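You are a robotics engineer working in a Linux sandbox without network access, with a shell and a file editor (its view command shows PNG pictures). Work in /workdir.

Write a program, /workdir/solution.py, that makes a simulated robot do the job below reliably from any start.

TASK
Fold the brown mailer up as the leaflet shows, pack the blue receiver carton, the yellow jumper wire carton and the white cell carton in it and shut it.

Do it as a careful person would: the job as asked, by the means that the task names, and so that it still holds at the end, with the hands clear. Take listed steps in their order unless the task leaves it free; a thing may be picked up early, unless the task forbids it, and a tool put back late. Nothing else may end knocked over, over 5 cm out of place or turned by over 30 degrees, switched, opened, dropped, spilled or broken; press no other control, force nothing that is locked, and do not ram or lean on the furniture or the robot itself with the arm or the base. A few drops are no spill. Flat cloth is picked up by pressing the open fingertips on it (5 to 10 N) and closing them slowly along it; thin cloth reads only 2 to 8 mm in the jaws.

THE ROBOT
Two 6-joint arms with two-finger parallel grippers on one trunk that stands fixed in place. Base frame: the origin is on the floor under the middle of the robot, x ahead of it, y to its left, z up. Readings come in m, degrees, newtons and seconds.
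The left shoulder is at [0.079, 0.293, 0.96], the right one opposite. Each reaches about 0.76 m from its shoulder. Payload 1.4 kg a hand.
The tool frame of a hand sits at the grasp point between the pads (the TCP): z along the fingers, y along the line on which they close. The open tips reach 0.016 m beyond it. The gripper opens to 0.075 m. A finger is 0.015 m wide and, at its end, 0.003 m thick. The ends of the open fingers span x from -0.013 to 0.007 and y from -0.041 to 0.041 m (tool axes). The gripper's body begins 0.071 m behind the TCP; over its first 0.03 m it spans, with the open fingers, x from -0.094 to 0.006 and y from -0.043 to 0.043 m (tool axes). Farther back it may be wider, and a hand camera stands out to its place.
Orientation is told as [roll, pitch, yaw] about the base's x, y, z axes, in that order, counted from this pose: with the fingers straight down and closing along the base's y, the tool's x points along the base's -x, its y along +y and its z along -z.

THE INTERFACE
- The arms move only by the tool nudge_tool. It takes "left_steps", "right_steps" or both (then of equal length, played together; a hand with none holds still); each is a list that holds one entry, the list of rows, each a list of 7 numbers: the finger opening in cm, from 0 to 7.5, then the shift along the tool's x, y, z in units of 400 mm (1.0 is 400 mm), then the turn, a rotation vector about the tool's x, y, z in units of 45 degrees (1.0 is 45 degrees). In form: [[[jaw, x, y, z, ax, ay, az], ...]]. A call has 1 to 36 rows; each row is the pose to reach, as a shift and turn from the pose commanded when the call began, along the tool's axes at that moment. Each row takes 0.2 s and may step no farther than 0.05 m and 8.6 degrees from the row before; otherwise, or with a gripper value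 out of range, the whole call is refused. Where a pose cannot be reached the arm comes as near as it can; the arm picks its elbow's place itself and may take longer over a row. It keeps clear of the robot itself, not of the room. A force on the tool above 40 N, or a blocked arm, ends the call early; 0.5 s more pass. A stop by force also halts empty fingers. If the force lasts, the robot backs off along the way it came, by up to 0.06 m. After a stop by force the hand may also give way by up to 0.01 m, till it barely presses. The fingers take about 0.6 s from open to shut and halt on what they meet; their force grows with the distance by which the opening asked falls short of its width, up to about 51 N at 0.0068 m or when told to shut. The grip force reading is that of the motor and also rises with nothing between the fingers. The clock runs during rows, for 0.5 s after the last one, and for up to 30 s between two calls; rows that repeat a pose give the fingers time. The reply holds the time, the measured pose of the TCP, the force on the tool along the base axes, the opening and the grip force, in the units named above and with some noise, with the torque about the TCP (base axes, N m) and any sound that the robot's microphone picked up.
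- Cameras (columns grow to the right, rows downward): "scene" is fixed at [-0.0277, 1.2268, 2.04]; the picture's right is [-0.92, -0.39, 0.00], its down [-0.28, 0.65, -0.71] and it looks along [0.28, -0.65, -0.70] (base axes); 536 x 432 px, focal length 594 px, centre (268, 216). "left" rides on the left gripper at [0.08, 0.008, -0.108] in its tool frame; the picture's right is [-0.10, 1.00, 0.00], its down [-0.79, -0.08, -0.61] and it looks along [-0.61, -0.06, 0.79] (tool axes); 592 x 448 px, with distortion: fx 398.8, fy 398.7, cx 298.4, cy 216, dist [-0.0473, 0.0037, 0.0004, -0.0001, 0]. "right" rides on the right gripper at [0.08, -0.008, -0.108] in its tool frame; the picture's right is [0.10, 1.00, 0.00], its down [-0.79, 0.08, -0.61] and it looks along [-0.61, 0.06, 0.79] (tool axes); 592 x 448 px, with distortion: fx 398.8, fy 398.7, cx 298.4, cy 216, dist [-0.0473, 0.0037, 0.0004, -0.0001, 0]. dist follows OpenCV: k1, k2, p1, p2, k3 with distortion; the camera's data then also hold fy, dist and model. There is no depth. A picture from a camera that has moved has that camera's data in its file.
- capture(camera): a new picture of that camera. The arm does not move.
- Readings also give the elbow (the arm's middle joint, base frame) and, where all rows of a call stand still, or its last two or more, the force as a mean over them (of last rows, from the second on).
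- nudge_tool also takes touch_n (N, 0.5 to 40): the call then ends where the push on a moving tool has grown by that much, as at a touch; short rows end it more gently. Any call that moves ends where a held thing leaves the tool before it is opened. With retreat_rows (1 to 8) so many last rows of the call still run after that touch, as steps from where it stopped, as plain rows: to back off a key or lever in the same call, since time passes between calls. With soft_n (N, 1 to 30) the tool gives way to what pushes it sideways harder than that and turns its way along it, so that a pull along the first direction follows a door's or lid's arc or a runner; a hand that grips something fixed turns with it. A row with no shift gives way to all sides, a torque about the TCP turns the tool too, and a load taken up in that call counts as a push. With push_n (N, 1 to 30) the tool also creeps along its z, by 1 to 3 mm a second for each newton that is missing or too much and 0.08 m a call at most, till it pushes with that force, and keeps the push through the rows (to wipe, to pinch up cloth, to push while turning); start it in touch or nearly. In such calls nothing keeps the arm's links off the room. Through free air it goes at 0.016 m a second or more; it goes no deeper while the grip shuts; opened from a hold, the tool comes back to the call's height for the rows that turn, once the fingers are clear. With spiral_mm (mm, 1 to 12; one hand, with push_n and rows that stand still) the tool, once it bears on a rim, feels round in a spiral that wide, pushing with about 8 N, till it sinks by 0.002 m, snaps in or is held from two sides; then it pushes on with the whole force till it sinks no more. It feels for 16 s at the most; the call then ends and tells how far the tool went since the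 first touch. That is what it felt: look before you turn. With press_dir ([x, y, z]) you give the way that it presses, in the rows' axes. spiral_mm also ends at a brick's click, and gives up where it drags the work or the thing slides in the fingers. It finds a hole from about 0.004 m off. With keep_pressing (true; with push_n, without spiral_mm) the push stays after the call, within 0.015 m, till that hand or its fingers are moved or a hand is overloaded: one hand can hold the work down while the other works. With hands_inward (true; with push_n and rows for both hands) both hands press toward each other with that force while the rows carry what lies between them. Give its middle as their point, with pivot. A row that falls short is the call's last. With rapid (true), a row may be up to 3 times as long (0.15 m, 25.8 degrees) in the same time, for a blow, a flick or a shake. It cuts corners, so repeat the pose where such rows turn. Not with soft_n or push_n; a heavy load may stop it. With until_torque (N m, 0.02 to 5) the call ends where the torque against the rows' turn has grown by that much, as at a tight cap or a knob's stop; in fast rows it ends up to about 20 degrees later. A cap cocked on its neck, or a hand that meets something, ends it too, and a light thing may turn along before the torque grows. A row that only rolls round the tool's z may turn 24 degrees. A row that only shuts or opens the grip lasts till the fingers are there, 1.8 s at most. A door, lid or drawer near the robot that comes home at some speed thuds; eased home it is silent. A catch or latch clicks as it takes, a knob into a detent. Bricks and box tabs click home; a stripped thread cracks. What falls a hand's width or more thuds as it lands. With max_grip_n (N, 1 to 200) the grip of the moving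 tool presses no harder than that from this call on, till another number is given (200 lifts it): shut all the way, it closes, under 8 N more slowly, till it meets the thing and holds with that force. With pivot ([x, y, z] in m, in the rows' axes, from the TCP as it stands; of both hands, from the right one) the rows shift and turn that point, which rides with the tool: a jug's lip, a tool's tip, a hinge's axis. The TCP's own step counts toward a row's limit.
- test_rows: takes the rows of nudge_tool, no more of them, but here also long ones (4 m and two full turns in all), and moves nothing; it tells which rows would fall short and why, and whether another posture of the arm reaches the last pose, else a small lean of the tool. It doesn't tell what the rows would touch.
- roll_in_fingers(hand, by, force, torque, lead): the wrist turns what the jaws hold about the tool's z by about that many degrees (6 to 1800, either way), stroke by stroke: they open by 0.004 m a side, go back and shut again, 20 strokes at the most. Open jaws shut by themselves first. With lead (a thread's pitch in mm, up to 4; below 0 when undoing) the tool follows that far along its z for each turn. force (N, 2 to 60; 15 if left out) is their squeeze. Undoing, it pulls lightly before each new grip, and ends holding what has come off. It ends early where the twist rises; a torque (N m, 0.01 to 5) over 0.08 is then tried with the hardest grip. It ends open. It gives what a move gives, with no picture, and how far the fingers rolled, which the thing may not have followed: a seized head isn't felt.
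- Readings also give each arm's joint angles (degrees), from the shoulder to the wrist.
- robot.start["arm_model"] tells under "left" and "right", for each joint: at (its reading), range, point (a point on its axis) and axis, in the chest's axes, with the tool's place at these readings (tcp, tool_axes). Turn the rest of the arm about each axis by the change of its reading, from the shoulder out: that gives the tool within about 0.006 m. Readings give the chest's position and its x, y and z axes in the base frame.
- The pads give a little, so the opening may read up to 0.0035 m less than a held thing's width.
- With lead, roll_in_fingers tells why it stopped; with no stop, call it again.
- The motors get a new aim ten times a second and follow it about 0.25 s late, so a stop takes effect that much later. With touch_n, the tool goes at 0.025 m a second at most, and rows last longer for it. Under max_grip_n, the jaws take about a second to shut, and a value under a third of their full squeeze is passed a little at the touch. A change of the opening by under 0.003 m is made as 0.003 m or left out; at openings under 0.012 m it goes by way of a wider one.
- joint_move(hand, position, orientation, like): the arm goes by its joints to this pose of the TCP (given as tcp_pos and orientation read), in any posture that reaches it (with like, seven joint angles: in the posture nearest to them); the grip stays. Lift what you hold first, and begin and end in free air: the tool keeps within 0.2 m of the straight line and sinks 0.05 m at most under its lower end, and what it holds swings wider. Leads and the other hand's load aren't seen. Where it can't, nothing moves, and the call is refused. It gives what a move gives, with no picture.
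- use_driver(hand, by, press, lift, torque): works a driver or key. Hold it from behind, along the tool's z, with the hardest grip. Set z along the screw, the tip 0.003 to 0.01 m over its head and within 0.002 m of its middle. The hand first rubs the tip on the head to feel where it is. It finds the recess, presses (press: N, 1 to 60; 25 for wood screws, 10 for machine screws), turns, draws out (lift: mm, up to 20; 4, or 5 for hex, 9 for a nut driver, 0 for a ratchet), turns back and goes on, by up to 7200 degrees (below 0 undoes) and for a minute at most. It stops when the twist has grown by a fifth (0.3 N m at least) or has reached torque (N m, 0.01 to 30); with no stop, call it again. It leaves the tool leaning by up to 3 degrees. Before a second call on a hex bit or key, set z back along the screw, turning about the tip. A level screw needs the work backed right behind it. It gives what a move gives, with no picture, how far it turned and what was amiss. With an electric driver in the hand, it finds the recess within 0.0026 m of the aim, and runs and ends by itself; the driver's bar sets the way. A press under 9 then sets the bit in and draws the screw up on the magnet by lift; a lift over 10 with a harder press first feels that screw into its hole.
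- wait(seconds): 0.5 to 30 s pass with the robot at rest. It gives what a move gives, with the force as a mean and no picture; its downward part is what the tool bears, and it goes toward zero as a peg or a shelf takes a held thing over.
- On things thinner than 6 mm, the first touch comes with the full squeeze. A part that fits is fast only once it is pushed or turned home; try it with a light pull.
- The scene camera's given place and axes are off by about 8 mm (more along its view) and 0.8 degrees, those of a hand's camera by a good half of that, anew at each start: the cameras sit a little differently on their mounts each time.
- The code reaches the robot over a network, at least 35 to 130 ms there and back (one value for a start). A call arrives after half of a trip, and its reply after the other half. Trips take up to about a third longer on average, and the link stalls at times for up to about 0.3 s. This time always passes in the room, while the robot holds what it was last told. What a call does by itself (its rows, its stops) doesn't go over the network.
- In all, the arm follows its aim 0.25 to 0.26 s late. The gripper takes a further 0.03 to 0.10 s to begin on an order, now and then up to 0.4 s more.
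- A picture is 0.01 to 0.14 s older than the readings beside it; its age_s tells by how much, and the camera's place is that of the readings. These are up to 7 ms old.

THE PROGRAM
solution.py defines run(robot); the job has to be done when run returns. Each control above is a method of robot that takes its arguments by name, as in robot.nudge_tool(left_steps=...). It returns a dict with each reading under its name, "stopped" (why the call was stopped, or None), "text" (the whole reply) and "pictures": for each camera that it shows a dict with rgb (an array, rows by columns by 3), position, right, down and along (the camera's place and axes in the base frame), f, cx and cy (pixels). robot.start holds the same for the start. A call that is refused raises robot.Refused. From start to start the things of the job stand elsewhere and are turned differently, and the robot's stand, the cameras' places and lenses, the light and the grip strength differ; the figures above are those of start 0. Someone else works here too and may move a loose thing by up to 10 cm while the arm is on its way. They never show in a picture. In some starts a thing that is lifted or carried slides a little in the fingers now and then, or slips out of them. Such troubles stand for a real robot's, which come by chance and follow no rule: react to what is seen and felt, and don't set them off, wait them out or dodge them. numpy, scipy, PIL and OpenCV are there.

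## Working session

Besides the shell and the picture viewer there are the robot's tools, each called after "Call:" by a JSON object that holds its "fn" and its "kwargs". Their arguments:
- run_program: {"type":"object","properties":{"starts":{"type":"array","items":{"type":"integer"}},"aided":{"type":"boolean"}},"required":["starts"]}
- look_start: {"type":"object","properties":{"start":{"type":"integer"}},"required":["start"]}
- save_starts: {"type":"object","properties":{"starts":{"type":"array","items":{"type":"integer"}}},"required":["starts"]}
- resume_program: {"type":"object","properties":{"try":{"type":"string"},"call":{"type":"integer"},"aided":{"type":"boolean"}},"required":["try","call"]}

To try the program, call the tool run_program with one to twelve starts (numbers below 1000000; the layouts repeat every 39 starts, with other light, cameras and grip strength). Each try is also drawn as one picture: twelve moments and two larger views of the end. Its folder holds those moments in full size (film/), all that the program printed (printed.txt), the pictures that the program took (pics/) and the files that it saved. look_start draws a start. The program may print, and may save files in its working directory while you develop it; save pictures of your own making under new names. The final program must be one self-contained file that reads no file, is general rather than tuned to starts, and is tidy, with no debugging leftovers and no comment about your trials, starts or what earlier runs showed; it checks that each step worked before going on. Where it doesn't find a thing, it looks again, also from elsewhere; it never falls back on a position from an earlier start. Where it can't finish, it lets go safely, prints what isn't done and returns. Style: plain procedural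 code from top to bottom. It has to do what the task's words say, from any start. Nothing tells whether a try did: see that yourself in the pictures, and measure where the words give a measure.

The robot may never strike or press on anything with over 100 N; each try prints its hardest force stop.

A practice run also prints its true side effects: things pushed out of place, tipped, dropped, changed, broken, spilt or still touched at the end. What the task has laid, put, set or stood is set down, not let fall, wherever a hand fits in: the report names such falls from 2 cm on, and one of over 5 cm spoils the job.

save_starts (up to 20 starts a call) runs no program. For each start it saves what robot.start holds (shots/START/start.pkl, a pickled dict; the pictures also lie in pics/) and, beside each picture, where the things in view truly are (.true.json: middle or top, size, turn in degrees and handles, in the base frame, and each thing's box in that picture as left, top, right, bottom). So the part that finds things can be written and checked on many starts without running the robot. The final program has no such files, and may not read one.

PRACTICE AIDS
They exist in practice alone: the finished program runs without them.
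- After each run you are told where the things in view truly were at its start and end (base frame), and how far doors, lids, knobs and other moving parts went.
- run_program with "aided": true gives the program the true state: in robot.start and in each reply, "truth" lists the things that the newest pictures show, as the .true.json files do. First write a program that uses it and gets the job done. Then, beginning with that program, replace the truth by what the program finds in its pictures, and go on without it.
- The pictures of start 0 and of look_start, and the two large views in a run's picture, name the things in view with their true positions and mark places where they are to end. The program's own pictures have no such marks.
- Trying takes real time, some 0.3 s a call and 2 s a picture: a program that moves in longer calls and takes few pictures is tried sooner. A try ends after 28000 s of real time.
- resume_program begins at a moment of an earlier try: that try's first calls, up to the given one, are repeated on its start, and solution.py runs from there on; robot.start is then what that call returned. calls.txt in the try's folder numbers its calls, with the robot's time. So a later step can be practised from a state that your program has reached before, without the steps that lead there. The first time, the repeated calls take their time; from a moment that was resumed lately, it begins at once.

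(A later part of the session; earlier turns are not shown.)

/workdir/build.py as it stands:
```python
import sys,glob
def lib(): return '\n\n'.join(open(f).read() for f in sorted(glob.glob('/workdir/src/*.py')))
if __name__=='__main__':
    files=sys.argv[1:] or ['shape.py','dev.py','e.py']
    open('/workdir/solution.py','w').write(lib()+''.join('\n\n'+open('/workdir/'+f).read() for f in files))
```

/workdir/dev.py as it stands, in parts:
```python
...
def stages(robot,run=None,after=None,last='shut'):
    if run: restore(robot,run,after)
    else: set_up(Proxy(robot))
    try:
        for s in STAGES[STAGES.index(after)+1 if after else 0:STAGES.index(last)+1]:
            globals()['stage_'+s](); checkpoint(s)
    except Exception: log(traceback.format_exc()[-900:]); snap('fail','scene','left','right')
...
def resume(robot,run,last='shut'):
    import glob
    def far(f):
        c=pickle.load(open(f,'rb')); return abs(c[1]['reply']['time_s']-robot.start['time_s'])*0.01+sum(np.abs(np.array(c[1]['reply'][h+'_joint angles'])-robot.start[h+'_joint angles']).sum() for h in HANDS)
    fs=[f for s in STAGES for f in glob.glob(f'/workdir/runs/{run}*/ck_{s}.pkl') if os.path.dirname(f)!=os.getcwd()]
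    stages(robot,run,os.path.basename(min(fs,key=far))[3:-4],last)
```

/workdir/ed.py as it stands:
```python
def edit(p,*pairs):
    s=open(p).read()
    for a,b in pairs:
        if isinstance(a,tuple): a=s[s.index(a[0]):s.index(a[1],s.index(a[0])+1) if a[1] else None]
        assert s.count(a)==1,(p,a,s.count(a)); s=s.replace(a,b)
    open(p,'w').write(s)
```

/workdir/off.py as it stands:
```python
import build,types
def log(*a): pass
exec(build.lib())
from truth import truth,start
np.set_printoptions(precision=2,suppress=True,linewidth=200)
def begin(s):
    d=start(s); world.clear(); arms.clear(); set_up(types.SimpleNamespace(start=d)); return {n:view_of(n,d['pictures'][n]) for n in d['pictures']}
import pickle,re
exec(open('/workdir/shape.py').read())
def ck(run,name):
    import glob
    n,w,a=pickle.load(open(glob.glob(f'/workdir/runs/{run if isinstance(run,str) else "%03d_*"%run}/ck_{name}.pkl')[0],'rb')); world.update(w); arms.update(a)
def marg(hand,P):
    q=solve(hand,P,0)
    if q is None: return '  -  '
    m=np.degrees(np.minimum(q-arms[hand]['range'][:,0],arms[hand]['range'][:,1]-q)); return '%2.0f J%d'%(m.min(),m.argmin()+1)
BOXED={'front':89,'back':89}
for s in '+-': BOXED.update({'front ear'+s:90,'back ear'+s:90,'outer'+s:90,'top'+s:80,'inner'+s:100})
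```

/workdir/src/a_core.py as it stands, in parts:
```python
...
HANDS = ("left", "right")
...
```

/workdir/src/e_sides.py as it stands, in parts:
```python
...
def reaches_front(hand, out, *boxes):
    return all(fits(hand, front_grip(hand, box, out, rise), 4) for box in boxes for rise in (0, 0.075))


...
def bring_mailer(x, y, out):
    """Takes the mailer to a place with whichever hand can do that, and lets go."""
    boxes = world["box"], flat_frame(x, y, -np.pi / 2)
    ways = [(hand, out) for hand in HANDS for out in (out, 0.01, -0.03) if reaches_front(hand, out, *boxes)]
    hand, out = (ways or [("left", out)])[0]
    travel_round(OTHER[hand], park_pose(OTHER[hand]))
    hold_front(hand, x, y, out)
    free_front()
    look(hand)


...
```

```bash
cd /workdir && cat src/b_0model.py src/b_vision.py src/b_wtrack.py src/b_xcarton.py
```

```text
# -------------------------------------------------------------- the mailer
# Its frame: the middle of the base's underside, x to the right wall, y to the lid. Each panel is told as it
# lies in the flat blank: the panel it hangs on, the way that leads away from that, the crease's distance
# from the middle, and its corners in mm. Panels that come in pairs end in "+" and "-".

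def both_halves(half):
    return half + [(-x, y) for x, y in half[::-1]]


def make_panels():
    middle = {
        "base": (None, Y, 0, both_halves([(90.9, -54), (90.9, 54)])),
        "front": ("base", -Y, 54, both_halves([(0, -106.6), (7, -109.6), (10, -116.6), (87.3, -116.6), (87.3, -54)])),
        "back": ("base", Y, 54, both_halves([(87.3, 54), (87.3, 117.2)])),
        "lid": ("back", Y, 117.2, both_halves([(79.3, 117.2), (79.3, 222)])),
        "tuck": ("lid", Y, 222, both_halves([(76, 222), (76, 265), (71, 277), (60, 281.5)]))}
    paired = {
        "front ear": ("front", 87.3, [(87.3, -114.8), (111, -113.5), (135.6, -100), (135.6, -61), (132, -58), (87.3, -58)]),
        "back ear": ("back", 87.3, [(87.3, 58), (132, 58), (135.6, 61), (135.6, 100), (111, 113.5), (87.3, 114.8)]),
        "wing": ("lid", 79.3, [(79.3, 118), (90, 120), (101, 125.5), (111, 133), (122, 146), (133, 164), (133, 196),
                               (79.3, 216)]),
        "outer": ("base", 90.9, [(90.9, -55.5), (153.9, -55.5), (153.9, 55.5), (90.9, 55.5)]),
        "top": ("outer", 153.9, [(153.9, -52.3), (160.6, -52.3), (160.6, 52.3), (153.9, 52.3)]),
        "inner": ("top", 160.6, [(160.6, -52), (220.3, -48.3), (220.3, 48.3), (160.6, 52)])}
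    panels = {name: (parent, way, crease / 1000, np.array(corners) / 1000)
              for name, (parent, way, crease, corners) in middle.items()}
    for sign, side in (("+", 1), ("-", -1)):
        for name, (parent, crease, corners) in paired.items():
            panels[name + sign] = (parent + sign if parent in paired else parent, side * X, crease / 1000,
                                   np.array(corners[::side]) * (side, 1) / 1000)
    return panels


PANELS = make_panels()


def panel_poses(box, angles):
    """For each panel, the pose that takes it from the flat blank to where it is at these crease angles."""
    poses = {None: box}
    for name, (parent, way, crease, _) in PANELS.items():
        axes, pivot = spin(np.cross(way, Z), angles.get(name, 0.0)), way * crease + Z * BOARD / 2
        poses[name] = poses[parent] @ frame(axes, pivot - axes @ pivot)
    return poses
# ----------------------------------------------------------------- cameras

def take(name):
    """A picture with its lens and, for a hand's camera, the joint angles that go with it."""
    data = world["robot"].capture(camera=name)["pictures"][name]
    return view_of(name, data)


def view_of(name, data):
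    axes = Rotation.from_matrix(np.array([data["right"], data["down"], data["along"]]).T).as_matrix()
    view = {"name": name, "rgb": np.asarray(data["rgb"]), "pose": frame(axes, data["position"]),
            "focal": np.array([data["f"], data.get("fy", data["f"])]),
            "centre": np.array([data["cx"], data["cy"]]) - 0.5,
            "lens": np.array(data.get("dist", np.zeros(5)), float)}
    if name in HANDS:
        arm = arms[name]
        read = shifted(view["pose"], arm["shift"]) @ np.linalg.inv(camera_mount(name))
        view["q"] = inverse(name, read, read_joints(name))[0]
        view["jaw"] = world["reply"][name + "_grip_width"]
        view["pose"] = forward(name, view["q"] + arm["offset"]) @ arm["mount"]
    elif "scene" in world:
        view["pose"] = world["scene"]
    view["free"] = free_pixels(view)
    return view


def project(view, points, pose=None):
    pose = view["pose"] if pose is None else pose
    local = (np.asarray(points) - pose[:3, 3]) @ pose[:3, :3]
    depth = np.maximum(local[..., 2], 1e-3)
    x, y = local[..., 0] / depth, local[..., 1] / depth
    square = np.minimum(x * x + y * y, 2.0)
    k1, k2, p1, p2, k3 = view["lens"]
    gain = 1 + square * (k1 + square * (k2 + square * k3))
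    bent = np.stack([x * gain + 2 * p1 * x * y + p2 * (square + 2 * x * x),
                     y * gain + 2 * p2 * x * y + p1 * (square + 2 * y * y)], -1)
    return bent * view["focal"] + view["centre"]


def sample(image, pixels, outside=np.nan, order=1):
    return map_coordinates(image, [pixels[..., 1], pixels[..., 0]], order=order, cval=outside)


FINGER = np.array([(0.0065, 0.0, 0.0), (0.0065, 0.0025, 0.0), (-0.006, 0.0, 0.0), (-0.006, 0.0025, 0.0),
                   (0.0065, 0.0, -0.075), (0.0065, 0.027, -0.072), (-0.075, 0.0, -0.062), (-0.075, 0.027, -0.062)])


def finger_corners(jaw):
    return [(FINGER + (0, jaw / 2, 0)) * (1, side, 1) for side in (-1, 1)]


def free_pixels(view):
    """Zero where the camera's own gripper, or for the scene camera an arm, may be in the picture."""
    free = np.ones(view["rgb"].shape[:2], np.uint8)
    if view["name"] in HANDS:
        arm = arms[view["name"]]
        body = [(x, y, -0.072) for x in (0.004, -0.09) for y in (-0.06, 0.06)] + [(0.004, y, -0.1) for y in (-0.06, 0.06)]
        hulls = [project(view, corners, arm["mount"]) for corners in finger_corners(view["jaw"]) + [np.array(body)]]
        width = 7 if arm.get("calibrated") else 41
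    else:
        hulls, width = [], 5
        for hand in HANDS:
            points, _, pose = chain(hand, arms[hand]["q"])
            parts = finger_corners(arms[hand]["jaw"]) + [GRIPPER_BODY, np.vstack([GRIPPER_CAMERA, (0, 0, -0.14)])]
            joints = [*points[1:4], *place(pose, [(-0.044, 0, -0.2), (-0.044, 0, -0.12)])]
            links = [np.vstack([end + 0.05 * np.vstack([np.eye(3), -np.eye(3)]) for end in ends]) for ends in zip(joints, joints[1:])]
            hulls += [project(view, corners) for corners in [place(pose, part) for part in parts] + links]
    for pixels in hulls:
        cv2.fillConvexPoly(free, cv2.convexHull(pixels.clip(-2000, 2000).round().astype(np.int32)), 0)
    return cv2.erode(free, cv2.getStructuringElement(cv2.MORPH_ELLIPSE, (width, width)))


def top_view(view, image, xs, ys, z, pose=np.eye(4)):
    """An image as seen on a level grid; NaN where the camera doesn't see the grid."""
    gx, gy = np.meshgrid(xs, ys)
    pixels = project(view, place(pose, np.stack([gx, gy, np.full_like(gx, z)], -1)))
    return np.where(sample(view["free"], pixels, 0, 0) > 0, sample(image, pixels), np.nan)


def log_colours(view, blur=1.0):
    """The logarithms of a picture's red, green and blue."""
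    return np.log(cv2.GaussianBlur(view["rgb"].astype(np.float32), (0, 0), blur) + 4).transpose(2, 0, 1)


def card_votes(view):
    """+1 where the picture has the card's colour, -1 where it has another, 0 where it can't tell."""
    red, green, blue = log_colours(view)
    lit = (green > np.percentile(green, 80) - 1.0) & (view["free"] > 0)
    warm = red - blue - np.clip(np.percentile((red - blue)[lit], 20), -0.15, 0.05) if lit.any() else red - blue
    card = (warm > 0.22) & (warm < 0.85) & (red - green > -0.06) & (red - green < 0.29)
    return np.where(lit, np.where(card, 1.0, -1.0), 0.0).astype(np.float32)


# --------------------------------------------------------------- the blank
# Its frame: the middle of the base's underside, x to the right wall, y to the lid.

HALF_OUTLINE = np.array([
    (10, -116.6), (87.3, -116.6), (87.3, -114.8), (111, -113.5), (135.6, -100), (135.6, -61), (132, -58),
    (90, -58), (90, -55.5), (153.9, -55.5), (153.9, -52.3), (220.3, -48.3), (220.3, 48.3), (153.9, 52.3),
    (153.9, 55.5), (90, 55.5), (90, 58), (132, 58), (135.6, 61), (135.6, 100), (111, 113.5), (87.3, 114.8),
    (80, 118), (90, 120), (101, 125.5), (111, 133), (122, 146), (133, 164), (133, 196), (81, 215.5),
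    (81, 222), (76, 222), (76, 265), (71, 277), (60, 281.5), (0, 281.5)]) / 1000
OUTLINE = np.vstack([HALF_OUTLINE, HALF_OUTLINE[::-1] * (-1, 1)])
SLOT = np.array([(82, 17), (82, 39), (86.5, 39), (86.5, 17)]) / 1000


def outline_marks():
    """Points along the blank's cut edges and slots, with their outward directions."""
    edges = list(zip(HALF_OUTLINE, HALF_OUTLINE[1:]))
    for slot in (SLOT, SLOT[::-1] * (1, -1)):
        edges += list(zip(slot, np.roll(slot, -1, 0)))
    points, outward = [], []
    for a, b in edges:
        length = np.linalg.norm(b - a)
        if length < 0.008 or 0.055 < abs(a[1]) < 0.059 and a[1] == b[1]:
            continue
        for along in np.arange(0.003, length - 0.0029, 0.005):
            for side in (1, -1):
                points.append(np.r_[(a + (b - a) * along / length) * (side, 1), BOARD])
                outward.append(np.array([(b[1] - a[1]) * side, a[0] - b[0], 0]) / length)
    return np.array(points), np.array(outward)


def search_blank(views, near=None):
    """The flat blank's rough pose and how well it fits, by matching its shape to the card's colour."""
    cell, half = 0.005, 64
    xs, ys, angles = np.arange(-0.15, 1.0, cell), np.arange(-0.5, 0.8, cell), np.radians(np.arange(0, 360, 3))
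    if near is not None:
        xs, ys = (near[axis, 3] + cell * np.arange(-half - 12, half + 13) for axis in (0, 1))
        angles = heading(near) + np.radians(np.arange(-12, 13, 2))
    votes = sum(np.nan_to_num(top_view(v, card_votes(v), xs, ys, TABLE + BOARD)) for v in views)
    votes, best = np.clip(votes, -1, 1).astype(np.float32), (-1, None)
    for angle in angles:
        shape = np.zeros((2 * half + 1,) * 2, np.uint8)
        corners = OUTLINE @ turn(Z * angle)[:2, :2].T / cell + half
        cv2.fillPoly(shape, [(corners * 16).round().astype(np.int32)], 1, shift=4)
        rim = cv2.dilate(shape, np.ones((9, 9), np.uint8)) - shape
        pattern = (0.5 * shape / shape.sum() - 0.5 * rim / rim.sum()).astype(np.float32)
        _, score, _, (i, j) = cv2.minMaxLoc(cv2.matchTemplate(votes, pattern, cv2.TM_CCORR))
        if score > best[0]:
            best = (score, flat_frame(xs[i + half], ys[j + half], angle))
    return best[1], best[0]


def find_edges(view, image, points, outward, reach, least, pose=None):
    """Seeks a fall of the image across each mark; gives the marks found, their pixels and directions."""
    pixels = project(view, points, pose)
    along = project(view, points + np.cross(Z, outward) * 1e-3, pose) - pixels
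    across = unit(along[:, ::-1] * (1, -1) + 1e-9)
    across *= np.sign(((project(view, points + outward * 1e-3, pose) - pixels) * across).sum(1))[:, None]
    steps = np.arange(-reach - 1, reach + 1.01, 0.25)
    line = pixels[:, None] + steps[:, None] * across[:, None]
    profile = sample(image, line)
    fall = np.nan_to_num(profile[:, :-8] - profile[:, 8:]) * sample(view["free"], line[:, 4:-4], 0, 0)
    index = fall.argmax(1)
    found = (fall.max(1) > least) & (index > 0) & (index < fall.shape[1] - 1)
    found &= sample(view["free"], pixels, 0, 0) > 0
    return found, (pixels + steps[4:-4][index][:, None] * across)[found], across[found]


def nudged(pose, change):
    return frame(turn(change[:3]) @ pose[:3, :3], pose[:3, 3] + change[3:])


def fit_camera(view, blank, reaches=(20, 12, 8, 5, 3, 2)):
    """Fits the camera's pose to the blank's edges, and keeps in the view how the camera sees the blank."""
    rgb = cv2.GaussianBlur(view["rgb"].astype(np.float32), (0, 0), 0.8)
    image = rgb[..., 0] - rgb[..., 2]
    marks, outward = outline_marks()
    points, outward = place(blank, marks), outward @ blank[:3, :3].T
    pose = view["pose"]
    for reach in reaches:
        found, pixels, across = find_edges(view, image, points, outward, reach, 12, pose)
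        if found.sum() < 30:
            return False

        def misses(change):
            now = nudged(pose, change)
            prior = np.r_[turn_of(now[:3, :3] @ view["pose"][:3, :3].T) / 0.03, (now - view["pose"])[:3, 3] / 0.008]
            return np.r_[((project(view, points[found], now) - pixels) * across).sum(1), prior * reach / 4]

        fit = least_squares(misses, np.zeros(6), loss="cauchy", f_scale=max(0.5, reach / 4))
        pose = nudged(pose, fit.x)
    good = np.abs(fit.fun[:-6]) < 1.2
    view["sees"] = np.linalg.inv(pose) @ blank
    seen = sample(view["free"], project(view, points, pose), 0, 0).sum()
    return good.sum() > max(40, 0.55 * seen)


def fingertip_pixels(views):
    """Where the two open fingers end in a hand's pictures."""
    grey = np.percentile([view["rgb"].astype(np.float32).mean(2) for view in views], 70, axis=0)
    mount = camera_mount(views[0]["name"])
    tips = []
    for corners in finger_corners(views[0]["jaw"]):
        u, v = project(views[0], corners[0], mount).round().astype(int)
        patch = cv2.resize(grey[v - 35:v + 55, u - 45:u + 45], None, fx=4, fy=4, interpolation=cv2.INTER_CUBIC)
        dark = patch < (np.percentile(patch[240:], 10) + np.median(patch[:80])) / 2
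        _, labels, stats, _ = cv2.connectedComponentsWithStats(dark.astype(np.uint8))
        rows, columns = np.nonzero(labels == 1 + stats[1:, cv2.CC_STAT_AREA].argmax())
        end = np.argsort(rows, kind="stable")[:600]
        tips.append((np.array([columns[end].mean(), rows[end].mean()]) + 0.5) / 4 - 0.5 + (u - 45, v - 35))
    return np.array(tips)
# ------------------------------------------------------ tracking the mailer

RANGES = {"front": (0, 110), "back": (0, 110), "lid": (-20, 94), "tuck": (-10, 125), "front ear": (-20, 135),
          "back ear": (-30, 135), "wing": (-15, 135), "outer": (0, 90), "top": (0, 99), "inner": (0, 110)}


def make_marks():
    """Points along all cut edges and creases: their panel, place, outward direction and whether on a crease."""
    marks = []
    for index, (name, (parent, way, crease, corners)) in enumerate(PANELS.items()):
        corners = np.c_[corners, np.full(len(corners), BOARD / 2)]
        hinges = [(other[1], other[2]) for other in PANELS.values() if other[0] == name]
        for a, b in zip(corners, np.roll(corners, -1, 0)):
            length = np.linalg.norm(b - a)
            if length < 0.005 or any(max(abs(a @ way - at), abs(b @ way - at)) < 1e-4 for way, at in hinges):
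                continue
            outward = np.cross(b - a, Z) / length
            outward *= np.sign(outward @ (a - corners.mean(0)))
            folds = bool(parent) and max(abs(a @ way - crease), abs(b @ way - crease)) < 1e-4
            count = max(1, round(length / 0.005))
            marks += [(index, a + (b - a) * (k + 0.5) / count, outward, folds) for k in range(count)]
    return [np.array(column) for column in zip(*marks)]


MARK_PANEL, MARK_POINT, MARK_OUTWARD, MARK_FOLDS = make_marks()
PARENT = np.array([list(PANELS).index(panel[0] or "base") for panel in PANELS.values()])
HULLS = [ConvexHull(panel[3]).equations for panel in PANELS.values()]


def stacked_poses(box, angles):
    return np.array([pose for name, pose in panel_poses(box, angles).items() if name])


def hidden(eye, points, poses, owners=()):
    """Which points lie behind a panel, seen from the eye; the panels that they belong to don't count."""
    result = np.zeros(len(points), bool)
    depth = np.linalg.norm(points - eye, axis=1)
    for index, (pose, hull) in enumerate(zip(poses, HULLS)):
        begin, rays = (eye - pose[:3, 3]) @ pose[:3, :3], (points - eye) @ pose[:3, :3]
        share = (BOARD / 2 - begin[2]) / np.where(np.abs(rays[:, 2]) < 1e-9, 1e-9, rays[:, 2])
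        hits = begin[:2] + share[:, None] * rays[:, :2]
        behind = (share > 0) & ((1 - share) * depth > 0.001) & ((hits @ hull[:, :2].T + hull[:, 2]).max(1) < 0.0005)
        result |= behind & ~np.any([owner == index for owner in owners], axis=0)
    return result


def visible_marks(view, poses):
    """The marks that a camera sees, each moved to the face of the board that shows its edge: panel, place, direction."""
    eye, own = view["pose"][:3, 3], poses[MARK_PANEL]
    points = np.einsum("nij,nj->ni", own[:, :3, :3], MARK_POINT) + own[:, :3, 3]
    outward, normal, parent = np.einsum("nij,nj->ni", own[:, :3, :3], MARK_OUTWARD), own[:, :3, 2], poses[PARENT[MARK_PANEL], :3, 2]
    facing, beyond, facing_parent = (((eye - points) * way).sum(1) for way in (normal, outward, parent))
    corner = (normal + parent) / np.maximum(1 + (normal * parent).sum(1), 0.8)[:, None]
    inner = (facing > 0) & (facing_parent > 0)
    shift = np.where(MARK_FOLDS[:, None], corner * np.where(inner, 1, -0.8)[:, None], -normal * np.sign(facing * beyond)[:, None])
    points = points + shift * BOARD / 2
    seen = ~MARK_FOLDS | ((normal * parent).sum(1) < 0.8)
    seen &= ~hidden(eye, points, poses, (MARK_PANEL, np.where(MARK_FOLDS, PARENT[MARK_PANEL], -1)))
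    seen &= sample(view["free"], project(view, points), 0, 0) > 0
    local = np.einsum("nji,nj->ni", own[:, :3, :3], points - own[:, :3, 3])
    return MARK_PANEL[seen], local[seen], points[seen], np.cross(normal, outward)[seen]


def colour_planes(view):
    """Brightness and warmth of a picture."""
    if "planes" not in view:
        rgb = cv2.GaussianBlur(view["rgb"].astype(np.float32), (0, 0), 0.7)
        view["planes"] = rgb.mean(2), rgb[..., 0] - rgb[..., 2]
    return view["planes"]


def edge_profiles(view, points, along, reach):
    """How plain an edge the picture has at each offset across a model's edges, 1 being plain; also the pixels there."""
    pixels = project(view, points)
    along = unit(project(view, points + along * 1e-3) - pixels + 1e-9)
    across = along[:, ::-1] * (1, -1)
    line = pixels[:, None] + np.arange(-reach - 1, reach + 1.01, 0.5)[:, None] * across[:, None]
    bright, warm = (np.mean([sample(plane, line + aside * along[:, None]) for aside in (-2.5, 0, 2.5)], axis=0)
                    for plane in colour_planes(view))
    steps = np.hypot((bright[:, 4:] - bright[:, :-4]) / 0.12, (warm[:, 4:] - warm[:, :-4]) / 0.085)
    steps = np.nan_to_num(steps) / (np.nan_to_num(bright, nan=100).mean(1, keepdims=True) + 12)
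    return steps * sample(view["free"], line[:, 2:-2], 0, 0), line[:, 2:-2], across


def edge_support(view, box, angles, reach=1.5):
    """For each mark in sight, from 0 to 1, how plain an edge lies there; and weights that count each edge once."""
    strength, line, _ = edge_profiles(view, *visible_marks(view, stacked_poses(box, angles))[2:], reach)
    pixels = line.mean(1)
    crowding = np.exp(-cdist(pixels, pixels, "sqeuclidean") / 40).sum(1)
    return (np.minimum(strength, 1) * np.exp(-np.linspace(-0.7, 0.7, strength.shape[1]) ** 2)).max(1), 1 / crowding


def fit_mailer(view, box, angles, loose, reaches, give=1.0):
    """Fits the mailer's pose and the loose panels' angles to a picture's edges; give allows for the camera's errors."""
    def state(values):
        return nudged(box, values[:6]), {**angles, **{name: angles.get(name, 0.0) + np.degrees(change)
                                                     for name, change in zip(loose, values[6:])}}

    def misses(values):
        poses = stacked_poses(*state(values))[panels]
        points = np.einsum("nij,nj->ni", poses[:, :3, :3], local) + poses[:, :3, 3]
        return np.r_[((project(view, points) - pixels) * across).sum(1), np.tile(values / spread, 8)]

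    values = np.zeros(6 + len(loose))
    spread = np.r_[0.002 * give, 0.002 * give, 0.1, 0.02, 0.02, 0.0006 * give, [0.2] * len(loose)]
    for reach in reaches:
        panels, local, points, along = visible_marks(view, stacked_poses(*state(values)))
        strength, line, across = edge_profiles(view, points, along, reach)
        peaks = np.zeros_like(strength)
        peaks[:, 1:-1] = strength[:, 1:-1] * (strength[:, 1:-1] >= np.maximum(strength[:, 2:], strength[:, :-2]))
        peaks = np.minimum(peaks, 3) * np.exp(-np.linspace(-1, 1, strength.shape[1]) ** 2)
        good = peaks.max(1) > 0.4
        panels, local, pixels, across = panels[good], local[good], line[good, peaks[good].argmax(1)], across[good]
        values = least_squares(misses, values, loss="cauchy", f_scale=max(1.0, reach / 4), x_scale=spread, max_nfev=6).x
    return state(values)


def scan_angle(view, box, angles, name, reach):
    """The angles with one panel turned to where a picture supports the mailer's edges best."""
    def score(trial):
        support, weight = edge_support(view, box, trial, reach)
        return (support - 0.5) @ weight - 0.01 * abs(trial[name] - angles.get(name, 0.0))

    low, high = RANGES[name.rstrip("+-")]
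    trials = [{**angles, name: angle} for angle in np.arange(low, high + 1, 2.0 if name in ("back", "lid") else 3.0)]
    tucked_in = [{**trial, "tuck": 179 - trial["lid"]} for trial in trials if name == "lid" and trial["lid"] > 60]
    return max(trials + tucked_in, key=score)


def free_panels():
    """The panels that no rolled side wall holds."""
    held = [name + SIGN[hand] for hand in world["rolled"] for name in ROLLED] + ["front", "back"] * len(world["rolled"])
    return [name for name in PANELS if name not in held + ["base"]]


def match_mailer(view, box, angles, names):
    """Fits the mailer to a hand's picture, the named panels at any angle: how well, its pose and its angles."""
    loose = [name for name in free_panels() if name in names or name in ("front", "back", "tuck") and angles.get("back", 0) > 6]
    box, angles = fit_mailer(view, box, angles, loose, (16, 12, 8, 5, 3))
    for reach, reaches in ((3, (8, 5, 3)), (2, (4, 2))):
        for name in names:
            if name in loose:
                angles = scan_angle(view, box, angles, name, reach)
        box, angles = fit_mailer(view, box, angles, loose, reaches)
    support, weight = edge_support(view, box, angles)
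    return support @ weight / max(weight.sum(), 60), box, angles


def search_mailer(views, box, angles):
    """The mailer's rough pose round about an earlier one, by matching its silhouette to the card's colour."""
    def score(pose):
        total = 0.0
        for view, votes in zip(views, all_votes):
            shape = np.zeros(votes.shape, np.uint8)
            pixels = (project(view, place(pose, np.vstack(outlines))).clip(-2000, 2000) * 4).round().astype(np.int32)
            for corners in np.split(pixels, np.cumsum([len(outline) for outline in outlines])[:-1]):
                cv2.fillConvexPoly(shape, corners, 1, shift=4)
            total += votes[shape > 0].sum() * (np.linalg.norm((view["pose"] - box)[:3, 3]) / view["focal"][0]) ** 2
        return total

    all_votes = [card_votes(view)[::4, ::4] for view in views]
    outlines = [place(pose, np.c_[panel[3], np.zeros(len(panel[3]))])
                for pose, panel in zip(stacked_poses(np.eye(4), angles), PANELS.values())]
    for step, count in ((0.025, 6), (0.01, 2), (0.004, 2)):
        shifts = step * np.arange(-count, count + 1)
        box = max((flat_frame(box[0, 3] + x, box[1, 3] + y, heading(box) + 6 * turned)
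                   for x in shifts for y in shifts for turned in shifts), key=score)
    return box


def locate(hand, names):
    """Finds the mailer in new pictures of a hand's camera and the scene camera; tells whether it did."""
    view, scene = take(hand), take("scene")
    fit = match_mailer(view, world["box"], world["angles"], names)
    if fit[0] < 0.82:
        starts = world["box"], search_mailer([view, scene], world["box"], world["angles"])
        fit = max((match_mailer(view, box, world["angles"], PANELS) for box in starts), key=lambda fit: fit[0])
    quality, box, angles = fit
    log("  fit", round(quality, 2))
    if quality < 0.75:
        return False
    box = flat_frame(*box[:2, 3], heading(box))
    if "scene" in world:
        second = fit_mailer(scene, box, angles, [], (3, 2, 2), 0.1)[0]
        support = edge_support(scene, second, angles, 1)[0]
        if support.sum() > max(60, 0.6 * len(support)) and np.all(np.array(gap(box, second)) < (0.008, 2)):
            box = shifted(box, 0.5 * (second - box)[:3, 3] * (1, 1, 0))
    world.update(box=box, angles=angles)
    return True
# ----------------------------------------------------- finding the cartons
# A carton's frame stands on the table under its middle, with x along its length.

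CARTONS = {"blue": (0.062, 0.042, 0.017), "yellow": (0.070, 0.038, 0.016), "white": (0.050, 0.036, 0.018)}


def carton_planes(view, name):
    """An image that steps up by 1 or more into a carton of this colour, and one that is 1 on what such a top shows."""
    red, green, blue = log_colours(view, 0.8)
    if name == "white":
        grey, tint = (red + green + blue) / 3, np.abs(cv2.blur(red - blue, (3, 3)))
        printed = cv2.blur(np.float32(cv2.morphologyEx(grey, cv2.MORPH_BLACKHAT, np.ones((9, 9))) > 0.15), (7, 7))
        return (grey - 2 * np.maximum(tint - 0.2, 0)) / 0.1, np.where(tint < 0.45, np.clip(printed * 10, 0.25, 2), -2.0)
    colour = blue - red if name == "blue" else np.minimum(red, green) - blue
    return colour / 0.3, np.where(colour > 0.7, 2.0, 0.0)


def match_carton(view, name, floor, middle, reach, cell, angles):
    """The best place for a carton on a floor round about a point, and the share of its outline that the picture shows."""
    length, width, height = CARTONS[name]
    half, count = np.round(np.array([width, length]) / 2 / cell).astype(int), round(reach / cell)
    near, far = max(1, round(0.0015 / cell)), round(0.004 / cell)
    margin = half.max() + far
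    steps = cell * np.arange(-count - margin, count + margin + 1)
    plane, marks = carton_planes(view, name)
    best = (0.0, None)
    for angle in angles:
        pose = flat_frame(*middle, angle, floor)
        eye = place(np.linalg.inv(pose), view["pose"][:3, 3])
        top, foot = (top_view(view, plane, steps, steps, z, pose) for z in (height, height * (name == "white")))
        score = 0
        for axis in (0, 1):
            for side in (1, -1):
                def falls(image):
                    fall = np.roll(image, side * near, axis) - np.maximum(*(np.roll(image, -side * k, axis) for k in (near, far)))
                    return np.nan_to_num(fall / (0.5 + np.abs(fall)))

                facing = np.expand_dims(side * (eye[1 - axis] - steps) > 0, 1 - axis)
                strip = (2 * half[1] + 1, 1) if axis == 0 else (1, 2 * half[0] + 1)
                score = score + np.roll(cv2.blur(np.where(facing, falls(foot), falls(top)), strip), -side * half[axis], axis) / 4
        inside = cv2.blur(np.nan_to_num(top_view(view, marks, steps, steps, height, pose)), tuple(2 * half[::-1] - 1))
        score = (score * np.clip(inside / 0.4, 0, 1))[margin:-margin, margin:-margin]
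        _, value, _, (i, j) = cv2.minMaxLoc(score)
        if value > best[0]:
            best = value, pose @ frame(origin=(steps[margin + i], steps[margin + j], 0))
    return best


def spot_carton(view, name, middle, reach, floors=(TABLE,), least=0.55):
    """A carton's pose from a picture, on whichever of some floors its size fits best; or None."""
    def closer(floor):
        eye = view["pose"][:3, 3]
        spot = eye + (rough[:3, 3] - eye) * (floor - eye[2]) / (rough[2, 3] - eye[2])
        return match_carton(view, name, floor, spot[:2], 0.005, 0.0005, heading(rough) + np.radians(np.arange(-5, 6)))

    score, rough = match_carton(view, name, np.median(floors), middle, reach, 0.002, np.radians(np.arange(0, 180, 6)))
    if score < 0.6 * least:
        return None
    score, pose = max(map(closer, floors), key=lambda match: match[0])
    log("  carton", name, round(score, 2))
    return pose if score > least else None
```

```bash
cd /workdir && cat dry.py lg.sh ed.py; cat shape.py | head -60
```

```text
# kinematic dry run: margins of commanded poses per stage/function
exec(open('off.py').read())
import inspect,sys
exec(open('dev.py').read().replace("_LOG=open('log.txt','a')","_LOG=open('/tmp/dry.log','w')"))
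move=_move
REC={}
class Fake:
    Refused=RuntimeError; n=0; truth={}
    def wait(s,**k): pass
def setreply():
    r=world['reply']=dict(world['reply'])
    for h in HANDS:
        q=arms[h]['q']-arms[h]['offset']; P=forward(h,q); r[h+'_tcp_pos']=place(P,-TIP); r[h+'_orientation']=Rotation.from_matrix(P[:3,:3]@DOWN).as_euler('xyz',degrees=True)
        a=np.zeros(7); a[JOINTS]=np.degrees(q); r[h+'_joint angles']=a; r[h+'_grip_width']=CARTONS[world['carrying']][1] if h=='right' and world['carrying'] else max(arms[h]['jaw'],0.0025)
    r['stopped']=None; r['text']=''
CQ={}
def play(aims,**o):
    names=[f.function for f in inspect.stack()][1:]
    names=[n for n in names if n not in('send','move','go','travel','swing','steer','settle','pinch','<module>','dry','<listcomp>','travel_round','work')][::-1]
    key='/'.join(names[:1]+names[1:][-2:]).replace('stage_','')
    R=REC.setdefault(key,{'J':(99,''),'x':(9,''),'A':(9,''),'E':(999,'')})
    n=min(36,len(next(iter(aims.values()))))
    for k in range(n):
        for h,rows in aims.items():
            pose,jaw=rows[k]; q,miss=inverse(h,pose,CQ.get(h,arms[h]['q'])); CQ[h]=q; arms[h]['sent'],arms[h]['jaw']=pose,jaw
            m=np.degrees(np.minimum(q-arms[h]['range'][:,0],arms[h]['range'][:,1]-q)); R['J']=min(R['J'],(round(m.min()),h[0]+'J%d'%(m.argmin()+1)))
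            R['E']=min(R['E'],(round(np.degrees(q[2])) if miss<1e-3 else -round(miss*1000),h[0]))
            P=place(pose,np.vstack([GRIPPER_BODY,GRIPPER_CAMERA])); 
            d=np.hypot(np.maximum(P[:,0]-0.155,0),np.maximum(P[:,2]-0.87,0))+np.minimum(np.maximum(P[:,0]-0.155,P[:,2]-0.87),0); R['x']=min(R['x'],(round(d.min(),3),h[0]))
        if k%3==0 or k==n-1:
            c=clearance(*[v for h in HANDS for v in (CQ.get(h,arms[h]['q']),arms[h]['jaw'])]); R['A']=min(R['A'],(round(c[0],3),c[1]+'/'+c[2]))
    if 'latch' in names: world['clicks']+=1
    setreply(); return ''
def adopt_pose(h): return forward(h,read_joints(h))
def mark(*a): pass
def fine(*a): pass
def checkpoint(*a): pass
def keep(*a,**k): pass
def cartons(): pass
def take(n): pass
def look(*a,**k): pass
def look_carton(*a,**k): pass
def look_flat(): pass
def calibrate_again(): return True
def find_cartons(*n):
    for k in n: travel_round('right',viewing_pose(world['cartons'][k][:2,3]),0.075)
def spot_carton(view,name,middle,reach,floors=(TABLE,),least=0):
    if len(floors)>1: return world['cartons'][name]
    n=list(world['packed']).index(name) if name in world['packed'] else len(world['packed'])
    return bench_of()@flat_frame(0.004,((0.03,-0.032,0) if not REC.get('packed/pack/spread') else (0.052,-0.05,0))[n],0,BOARD)
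def locate(*a): return True
def dry(stages_,x=0.43,lim=(10,0.03,0.04,50),prep=None):
    begin(2); world['robot']=Fake(); REC.clear(); CQ.clear()
    world.update(box=flat_frame(x,0.13,0),place=np.array([x,0.13]),angles={},rolled=[],near=0.2,far=0.7,right=-0.15)
    world['cartons']={n:flat_frame(a,-0.14,0.3) for n,a in zip(CARTONS,(0.36,0.45,0.54))}
    for h in HANDS: travel(h,park_pose(h))
    if prep: prep()
    REC.clear()
    for s in stages_: globals()['stage_'+s]()
    for k,R in REC.items():
        t=[f"{a}={R[a][0]} {R[a][1]}" for a,l in zip('JxAE',lim) if R[a][0]<l]
        if t: print(k,' | '.join(t))
_pinch=pinch
def pinch(h,p,f=200):
    _pinch(h,p,f)
    return 0.0025 if inspect.stack()[1].function!='pick' else CARTONS[inspect.stack()[1].frame.f_locals['name']][1]
if __name__=='__main__': dry(STAGES[2:],float(sys.argv[1]))
#!/bin/bash
# lg.sh [run prefix] : compact logs of all tries of a run (default: newest)
r=${1:-$(ls /workdir/runs | tail -1 | cut -c1-3)}
for d in /workdir/runs/${r}*; do echo "== $(basename $d)"
sed -E 's/ +/ /g; /^ [lr] at/d; s/ rbe=(89|90)//; s/ rfe=(89|90)//; s/ lbe=(89|90)//; s/ lfe=(89|90)//; s/ row=90//; s/ low=90//; s/; the commanded pose.*//; /^ File|^ [a-z_]+\(|^ raise|^Trace|^$|^way/d' $d/log.txt | grep -Ev "${V:-^XXX}" | grep -E "${G:-.}" | cut -c1-${W:-170} | tail -${N:-200}; tail -5 $d/printed.txt; done
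def edit(p,*pairs):
    s=open(p).read()
    for a,b in pairs:
        if isinstance(a,tuple): a=s[s.index(a[0]):s.index(a[1],s.index(a[0])+1) if a[1] else None]
        assert s.count(a)==1,(p,a,s.count(a)); s=s.replace(a,b)
    open(p,'w').write(s)
# offline shape model of the arms (needs the library's names)
from scipy.spatial import cKDTree
PROF=np.array([(0,-5,2),(13,-16,4),(25,-27,6),(35,-36,9.5),(50,-50,16),(60,-63,21),(66,-78,24),(71,-94,26),(88,-94,26)])/1000
def boxpts(lo,hi,s=0.008):
    g=[np.linspace(a,b,max(2,int(np.ceil((b-a)/s))+1)) for a,b in zip(lo,hi)]
    P=np.stack(np.meshgrid(*g,indexing='ij'),-1).reshape(-1,3)
    return P[((P==lo)|(P==hi)).any(1)]
def cylpts(c,axis,r,a,b,s=0.01):
    axis=unit(axis);u=unit(np.cross(axis,X if abs(axis[0])<0.9 else Y));v=np.cross(axis,u);out=[]
    for t in np.linspace(a,b,max(2,int(abs(b-a)/s)+1)):
        for rr in ([r] if a<t<b else np.linspace(r,0.003,3)):
            w=np.linspace(0,2*np.pi,max(4,int(2*np.pi*rr/s)),endpoint=False); out.append(c+t*axis+rr*(np.outer(np.cos(w),u)+np.outer(np.sin(w),v)))
    return np.vstack(out)
def fingerpts(s=0.004):
    out=[]
    for h in np.arange(0,0.0881,s):
        xb=np.interp(h,PROF[:,0],PROF[:,1]);t=np.interp(h,PROF[:,0],PROF[:,2])
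        for x in np.linspace(xb,0.0065,int((0.0065-xb)/(s*1.5))+2):
            for y in (np.linspace(0,t,int(t/s)+2) if x in(xb,0.0065) else (0,t)): out.append((x,y,-h))
    return np.array(out)
FP=fingerpts()
BODY=np.vstack([boxpts((-0.094,-0.043,-0.107),(0.008,0.043,-0.083)),cylpts(np.array([-0.044,0,0]),Z,0.029,-0.205,-0.107),boxpts((-0.092,-0.015,-0.13),(-0.072,0.015,-0.107))])
def campts(hand): 
    y=-0.008*SIDE[hand]; return np.vstack([boxpts((-0.016,y-0.004,-0.143),(0.08,y+0.004,-0.135)),boxpts((0.072,y-0.014,-0.152),(0.104,y+0.014,-0.12))])
def grippts(hand,jaw,parts=False):
    d={'f-':(FP+(0,jaw/2,0))*(1,-1,1),'f+':FP+(0,jaw/2,0),'body':BODY,'cam':campts(hand)}
    return d if parts else np.vstack(list(d.values()))
def armpts(hand,q,jaw):
    P,L,T=chain(hand,q); d={k:place(T,v) for k,v in grippts(hand,jaw,True).items()}
    w5=place(T,(-0.044,0,-0.185))
    d['m5']=cylpts(w5,P[4]-w5,0.033,0.03,0.10); d['m4']=cylpts(P[3],L[3],0.032,-0.036,0.036)
    up=np.cross(L[2],unit(P[3]-P[2]))
    d['fore']=cylpts(P[3],P[2]-P[3],0.034,0.0,np.linalg.norm(P[3]-P[2]),0.015)
    d['upper']=cylpts(P[1],P[2]-P[1],0.036,0.0,np.linalg.norm(P[2]-P[1])+0.03,0.02)
    return d
def clearance(ql,jl,qr,jr):
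    A=armpts('left',ql,jl);Bq=armpts('right',qr,jr)
    la=np.concatenate([[k]*len(v) for k,v in A.items()]);lb=np.concatenate([[k]*len(v) for k,v in Bq.items()])
    d,i=cKDTree(np.vstack(list(Bq.values()))).query(np.vstack(list(A.values())),distance_upper_bound=0.12);k=d.argmin()
    return (d[k],la[k],lb[i[k]]) if d[k]<1 else (0.12,'','')
def ik(hand,pose):
    b=np.radians(bearing(hand,pose[:3,3])); best=None
    for q6 in (0,1.5,-1.5):
        q,m=inverse(hand,pose,np.array([b,0.6,1.6,0.9,1.57,q6]))
        if m<1e-4: return q
    return None
def panel_dist(P,box,angles):
    out={}
    for name,T in panel_poses(box,angles).items():
        if name is None: continue
        L=(P-T[:3,3])@T[:3,:3]; C=PANELS[name][3]; a=C; b=np.roll(C,-1,0); d=b-a
        t=np.clip(((L[:,None,:2]-a)*d).sum(-1)/((d*d).sum(-1)+1e-12),0,1); e=np.linalg.norm(L[:,None,:2]-a-t[...,None]*d,axis=-1).min(1)
        cross=((a[:,1]>L[:,None,1])!=(b[:,1]>L[:,None,1]))&(L[:,None,0]<a[:,0]+(L[:,None,1]-a[:,1])*d[:,0]/(d[:,1]+1e-12))
        e=np.where(cross.sum(1)%2==1,0,e); h=np.abs(L[:,2]-0.0015)-0.0015
        D=np.where(e>0,np.hypot(e,np.maximum(h,0)),h); out[name]=(D.min(),D.argmin())
    return out
def near(hand,pose,jaw,box,angles,within=0.012,other=None):
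    q=ik(hand,pose)
    if q is None: return 'UNREACHABLE'
    d=armpts(hand,q,jaw); d.pop('upper'); P=np.vstack(list(d.values())); lab=np.concatenate([[k]*len(v) for k,v in d.items()]); Lp=place(np.linalg.inv(pose),P)
```

```bash
cd /workdir && python3 - <<'E'
from ed import edit
edit('src/e_sides.py',("    ways = [(hand, out) for hand in HANDS for out in (out, 0.01, -0.03) if reaches_front(hand, out, *boxes)]","    ways = [(hand, aside) for hand in HANDS for aside in (out, 0.01, -0.03) if reaches_front(hand, aside, *boxes)]"))
E
time python3 dry.py 0.43 2>&1 | tail -40
```

```text
back/raise_back_wall J=7 lJ4
front/raise_front_wall J=3 lJ4 | A=0.038 m5/body
left/fold_back_ear/fold_flap E=47 l
packed/look_inside/follow E=45 r
packed/pick/follow E=49 r
packed/fetch/pick x=0.019 r
packed/enter/follow E=47 r
tuck/crease_tuck J=9 rJ4
real	0m39.735s
user	0m39.758s
sys	0m0.144s
```

```bash
cd /workdir && cat > e.py <<'E'
def run(robot):
    stages(robot)
E
python3 build.py && ls runs | tail -8 && grep CK runs/093*/log.txt | tr '\n' ' '
```

```text
091_start6
092_start29
093_start12
093_start29
093_start37
093_start5
094_start29
095_start29
runs/093_start12/log.txt:CK found 35 runs/093_start12/log.txt:CK placed 76 runs/093_start12/log.txt:CK back 119 runs/093_start12/log.txt:CK front 152 runs/093_start12/log.txt:CK ears+ 225 runs/093_start12/log.txt:CK lifted+ 246 runs/093_start12/log.txt:CK astride+ 276 runs/093_start12/log.txt:CK right 290 runs/093_start12/log.txt:CK ears- 354 runs/093_start12/log.txt:CK lifted- 367 runs/093_start12/log.txt:CK astride- 392 runs/093_start12/log.txt:CK left 406 runs/093_start12/log.txt:CK packed 602 runs/093_start12/log.txt:CK wings 689 runs/093_start12/log.txt:CK tuck 720 runs/093_start12/log.txt:CK shut 769 runs/093_start29/log.txt:CK found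 35 runs/093_start29/log.txt:CK placed 126 runs/093_start29/log.txt:CK back 168 runs/093_start29/log.txt:CK front 202 runs/093_start29/log.txt:CK ears+ 280 runs/093_start29/log.txt:CK lifted+ 303 runs/093_start29/log.txt:CK astride+ 329 runs/093_start29/log.txt:CK right 343 runs/093_start29/log.txt:CK ears- 404 runs/093_start29/log.txt:CK lifted- 417 runs/093_start29/log.txt:CK astride- 446 runs/093_start29/log.txt:CK left 460 runs/093_start37/log.txt:CK found 39 runs/093_start37/log.txt:CK placed 108 runs/093_start37/log.txt:CK back 151 runs/093_start37/log.txt:CK front 187 runs/093_start37/log.txt:CK ears+ 258 runs/093_start37/log.txt:CK lifted+ 279 runs/093_start37/log.txt:CK astride+ 313 runs/093_start37/log.txt:CK right 327 runs/093_start37/log.txt:CK ears- 390 runs/093_start37/log.txt:CK lifted- 402 runs/093_start37/log.txt:CK astride- 431 runs/093_start37/log.txt:CK left 445 runs/093_start37/log.txt:CK packed 591 runs/093_start37/log.txt:CK wings 671 runs/093_start37/log.txt:CK tuck 702 runs/093_start37/log.txt:CK shut 750 runs/093_start5/log.txt:CK found 33 runs/093_start5/log.txt:CK placed 64 runs/093_start5/log.txt:CK back 106 runs/093_start5/log.txt:CK front 141 runs/093_start5/log.txt:CK ears+ 219 
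```

```bash
cd /workdir && cat > e.py <<'E'
def run(robot):
    resume(robot,'093','packed')
E
python3 build.py
```

```text
(no output)
```

Call:
{"fn": "resume_program", "kwargs": {"try": "093_start29", "call": 460, "aided": true}}

```text
start 29: the program ran to its end; ended at 2998 s after 1018 calls; force stops 15, the hardest at 44 N; side effects: none; picture: runs/096_start29/film.png
truly, at the start (base frame, m): brown mailer middle [0.444, 0.202, 0.741], turned 136.0 degrees; blue receiver carton middle [0.327, -0.177, 0.748], turned -70.0 degrees; brown mailer inside top [0.441, 0.199, 0.743], turned 136.0 degrees; yellow jumper wire carton middle [0.407, -0.099, 0.748], turned 5.0 degrees; white cell carton middle [0.527, -0.062, 0.749], turned -151.0 degrees; brown mailer right lid wing middle [0.253, 0.15, 0.741], turned to 0.0 degrees (shut 90.0, open 0.0); brown mailer right back ear middle [0.306, 0.218, 0.741], turned to 0.0 degrees (shut 90.0, open 0.0); brown mailer lid middle [0.327, 0.079, 0.741], turned to -0.0 degrees (shut 90.0, open 0.0); brown mailer back wall middle [0.385, 0.14, 0.741], turned to -0.0 degrees (shut 90.0, open 0.0); brown mailer tuck flap middle [0.272, 0.021, 0.741], turned to -0.0 degrees (shut 90.0, open 0.0); brown mailer right outer wall middle [0.356, 0.287, 0.741], turned to -0.0 degrees (shut 90.0, open 0.0); brown mailer right wall top middle [0.33, 0.311, 0.741], turned to 0.0 degrees (shut 90.0, open 0.0); brown mailer left lid wing middle [0.401, 0.008, 0.741], turned to 0.0 degrees (shut 90.0, open 0.0); brown mailer right inner wall middle [0.306, 0.334, 0.741], turned to 0.0 degrees (shut 90.0, open 0.0); brown mailer left back ear middle [0.467, 0.064, 0.741], turned to 0.0 degrees (shut 90.0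, open 0.0); brown mailer right front ear middle [0.422, 0.34, 0.741], turned to -0.0 degrees (shut 90.0, open 0.0)
truly, at the end (base frame, m): brown mailer middle [0.414, 0.125, 0.741], turned -84.0 degrees; yellow jumper wire carton middle [0.43, 0.064, 0.751], turned -84.0 degrees; white cell carton middle [0.509, -0.155, 0.758], turned -163.0 degrees; brown mailer right lid wing middle [0.477, 0.029, 0.857], turned to -1.2 degrees (shut 90.0, open 0.0); brown mailer right wall top middle [0.423, 0.038, 0.805], turned to 82.7 degrees (shut 90.0, open 0.0); brown mailer right outer wall middle [0.423, 0.035, 0.773], turned to 89.6 degrees (shut 90.0, open 0.0); brown mailer right inner wall middle [0.422, 0.042, 0.774], turned to 96.6 degrees (shut 90.0, open 0.0); brown mailer left wall top middle [0.405, 0.212, 0.805], turned to 86.5 degrees (shut 90.0, open 0.0); brown mailer left lid wing middle [0.455, 0.233, 0.857], turned to -0.4 degrees (shut 90.0, open 0.0); brown mailer left outer wall middle [0.404, 0.216, 0.773], turned to 89.6 degrees (shut 90.0, open 0.0); brown mailer left inner wall middle [0.405, 0.209, 0.774], turned to 92.8 degrees (shut 90.0, open 0.0); brown mailer lid middle [0.466, 0.131, 0.857], turned to 0.4 degrees (shut 90.0, open 0.0); brown mailer tuck flap middle [0.464, 0.13, 0.937], turned to 1.3 degrees (shut 90.0, open 0.0); brown mailer front wall middle [0.36, 0.12, 0.773], turned to 89.6 degrees (shut 90.0, open 0.0); brown mailer back wall middle [0.467, 0.131, 0.773], turned to 90.6 degrees (shut 90.0, open 0.0)
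truly, parts that move: brown mailer right lid wing turns from 90 (shut) to 0 (open) degrees: 0 at the start, -1.8 to 1.4 on the way, -1.2 at the end; brown mailer right back ear turns from 90 (shut) to 0 (open) degrees: 0 at the start, 0 to 89.6 on the way, 89.5 at the end; brown mailer lid turns from 90 (shut) to 0 (open) degrees: -0 at the start, -1.5 to 8.2 on the way, 0.4 at the end; brown mailer back wall turns from 90 (shut) to 0 (open) degrees: -0 at the start, -0 to 91.2 on the way, 90.6 at the end; brown mailer tuck flap turns from 90 (shut) to 0 (open) degrees: -0 at the start, -0.2 to 2.2 on the way, 1.3 at the end; brown mailer right outer wall turns from 90 (shut) to 0 (open) degrees: -0 at the start, -0 to 89.6 on the way, 89.6 at the end; brown mailer right wall top turns from 90 (shut) to 0 (open) degrees: 0 at the start, 0 to 82.7 on the way, 82.7 at the end; brown mailer left lid wing turns from 90 (shut) to 0 (open) degrees: 0 at the start, -0.7 to 0 on the way, -0.4 at the end
```

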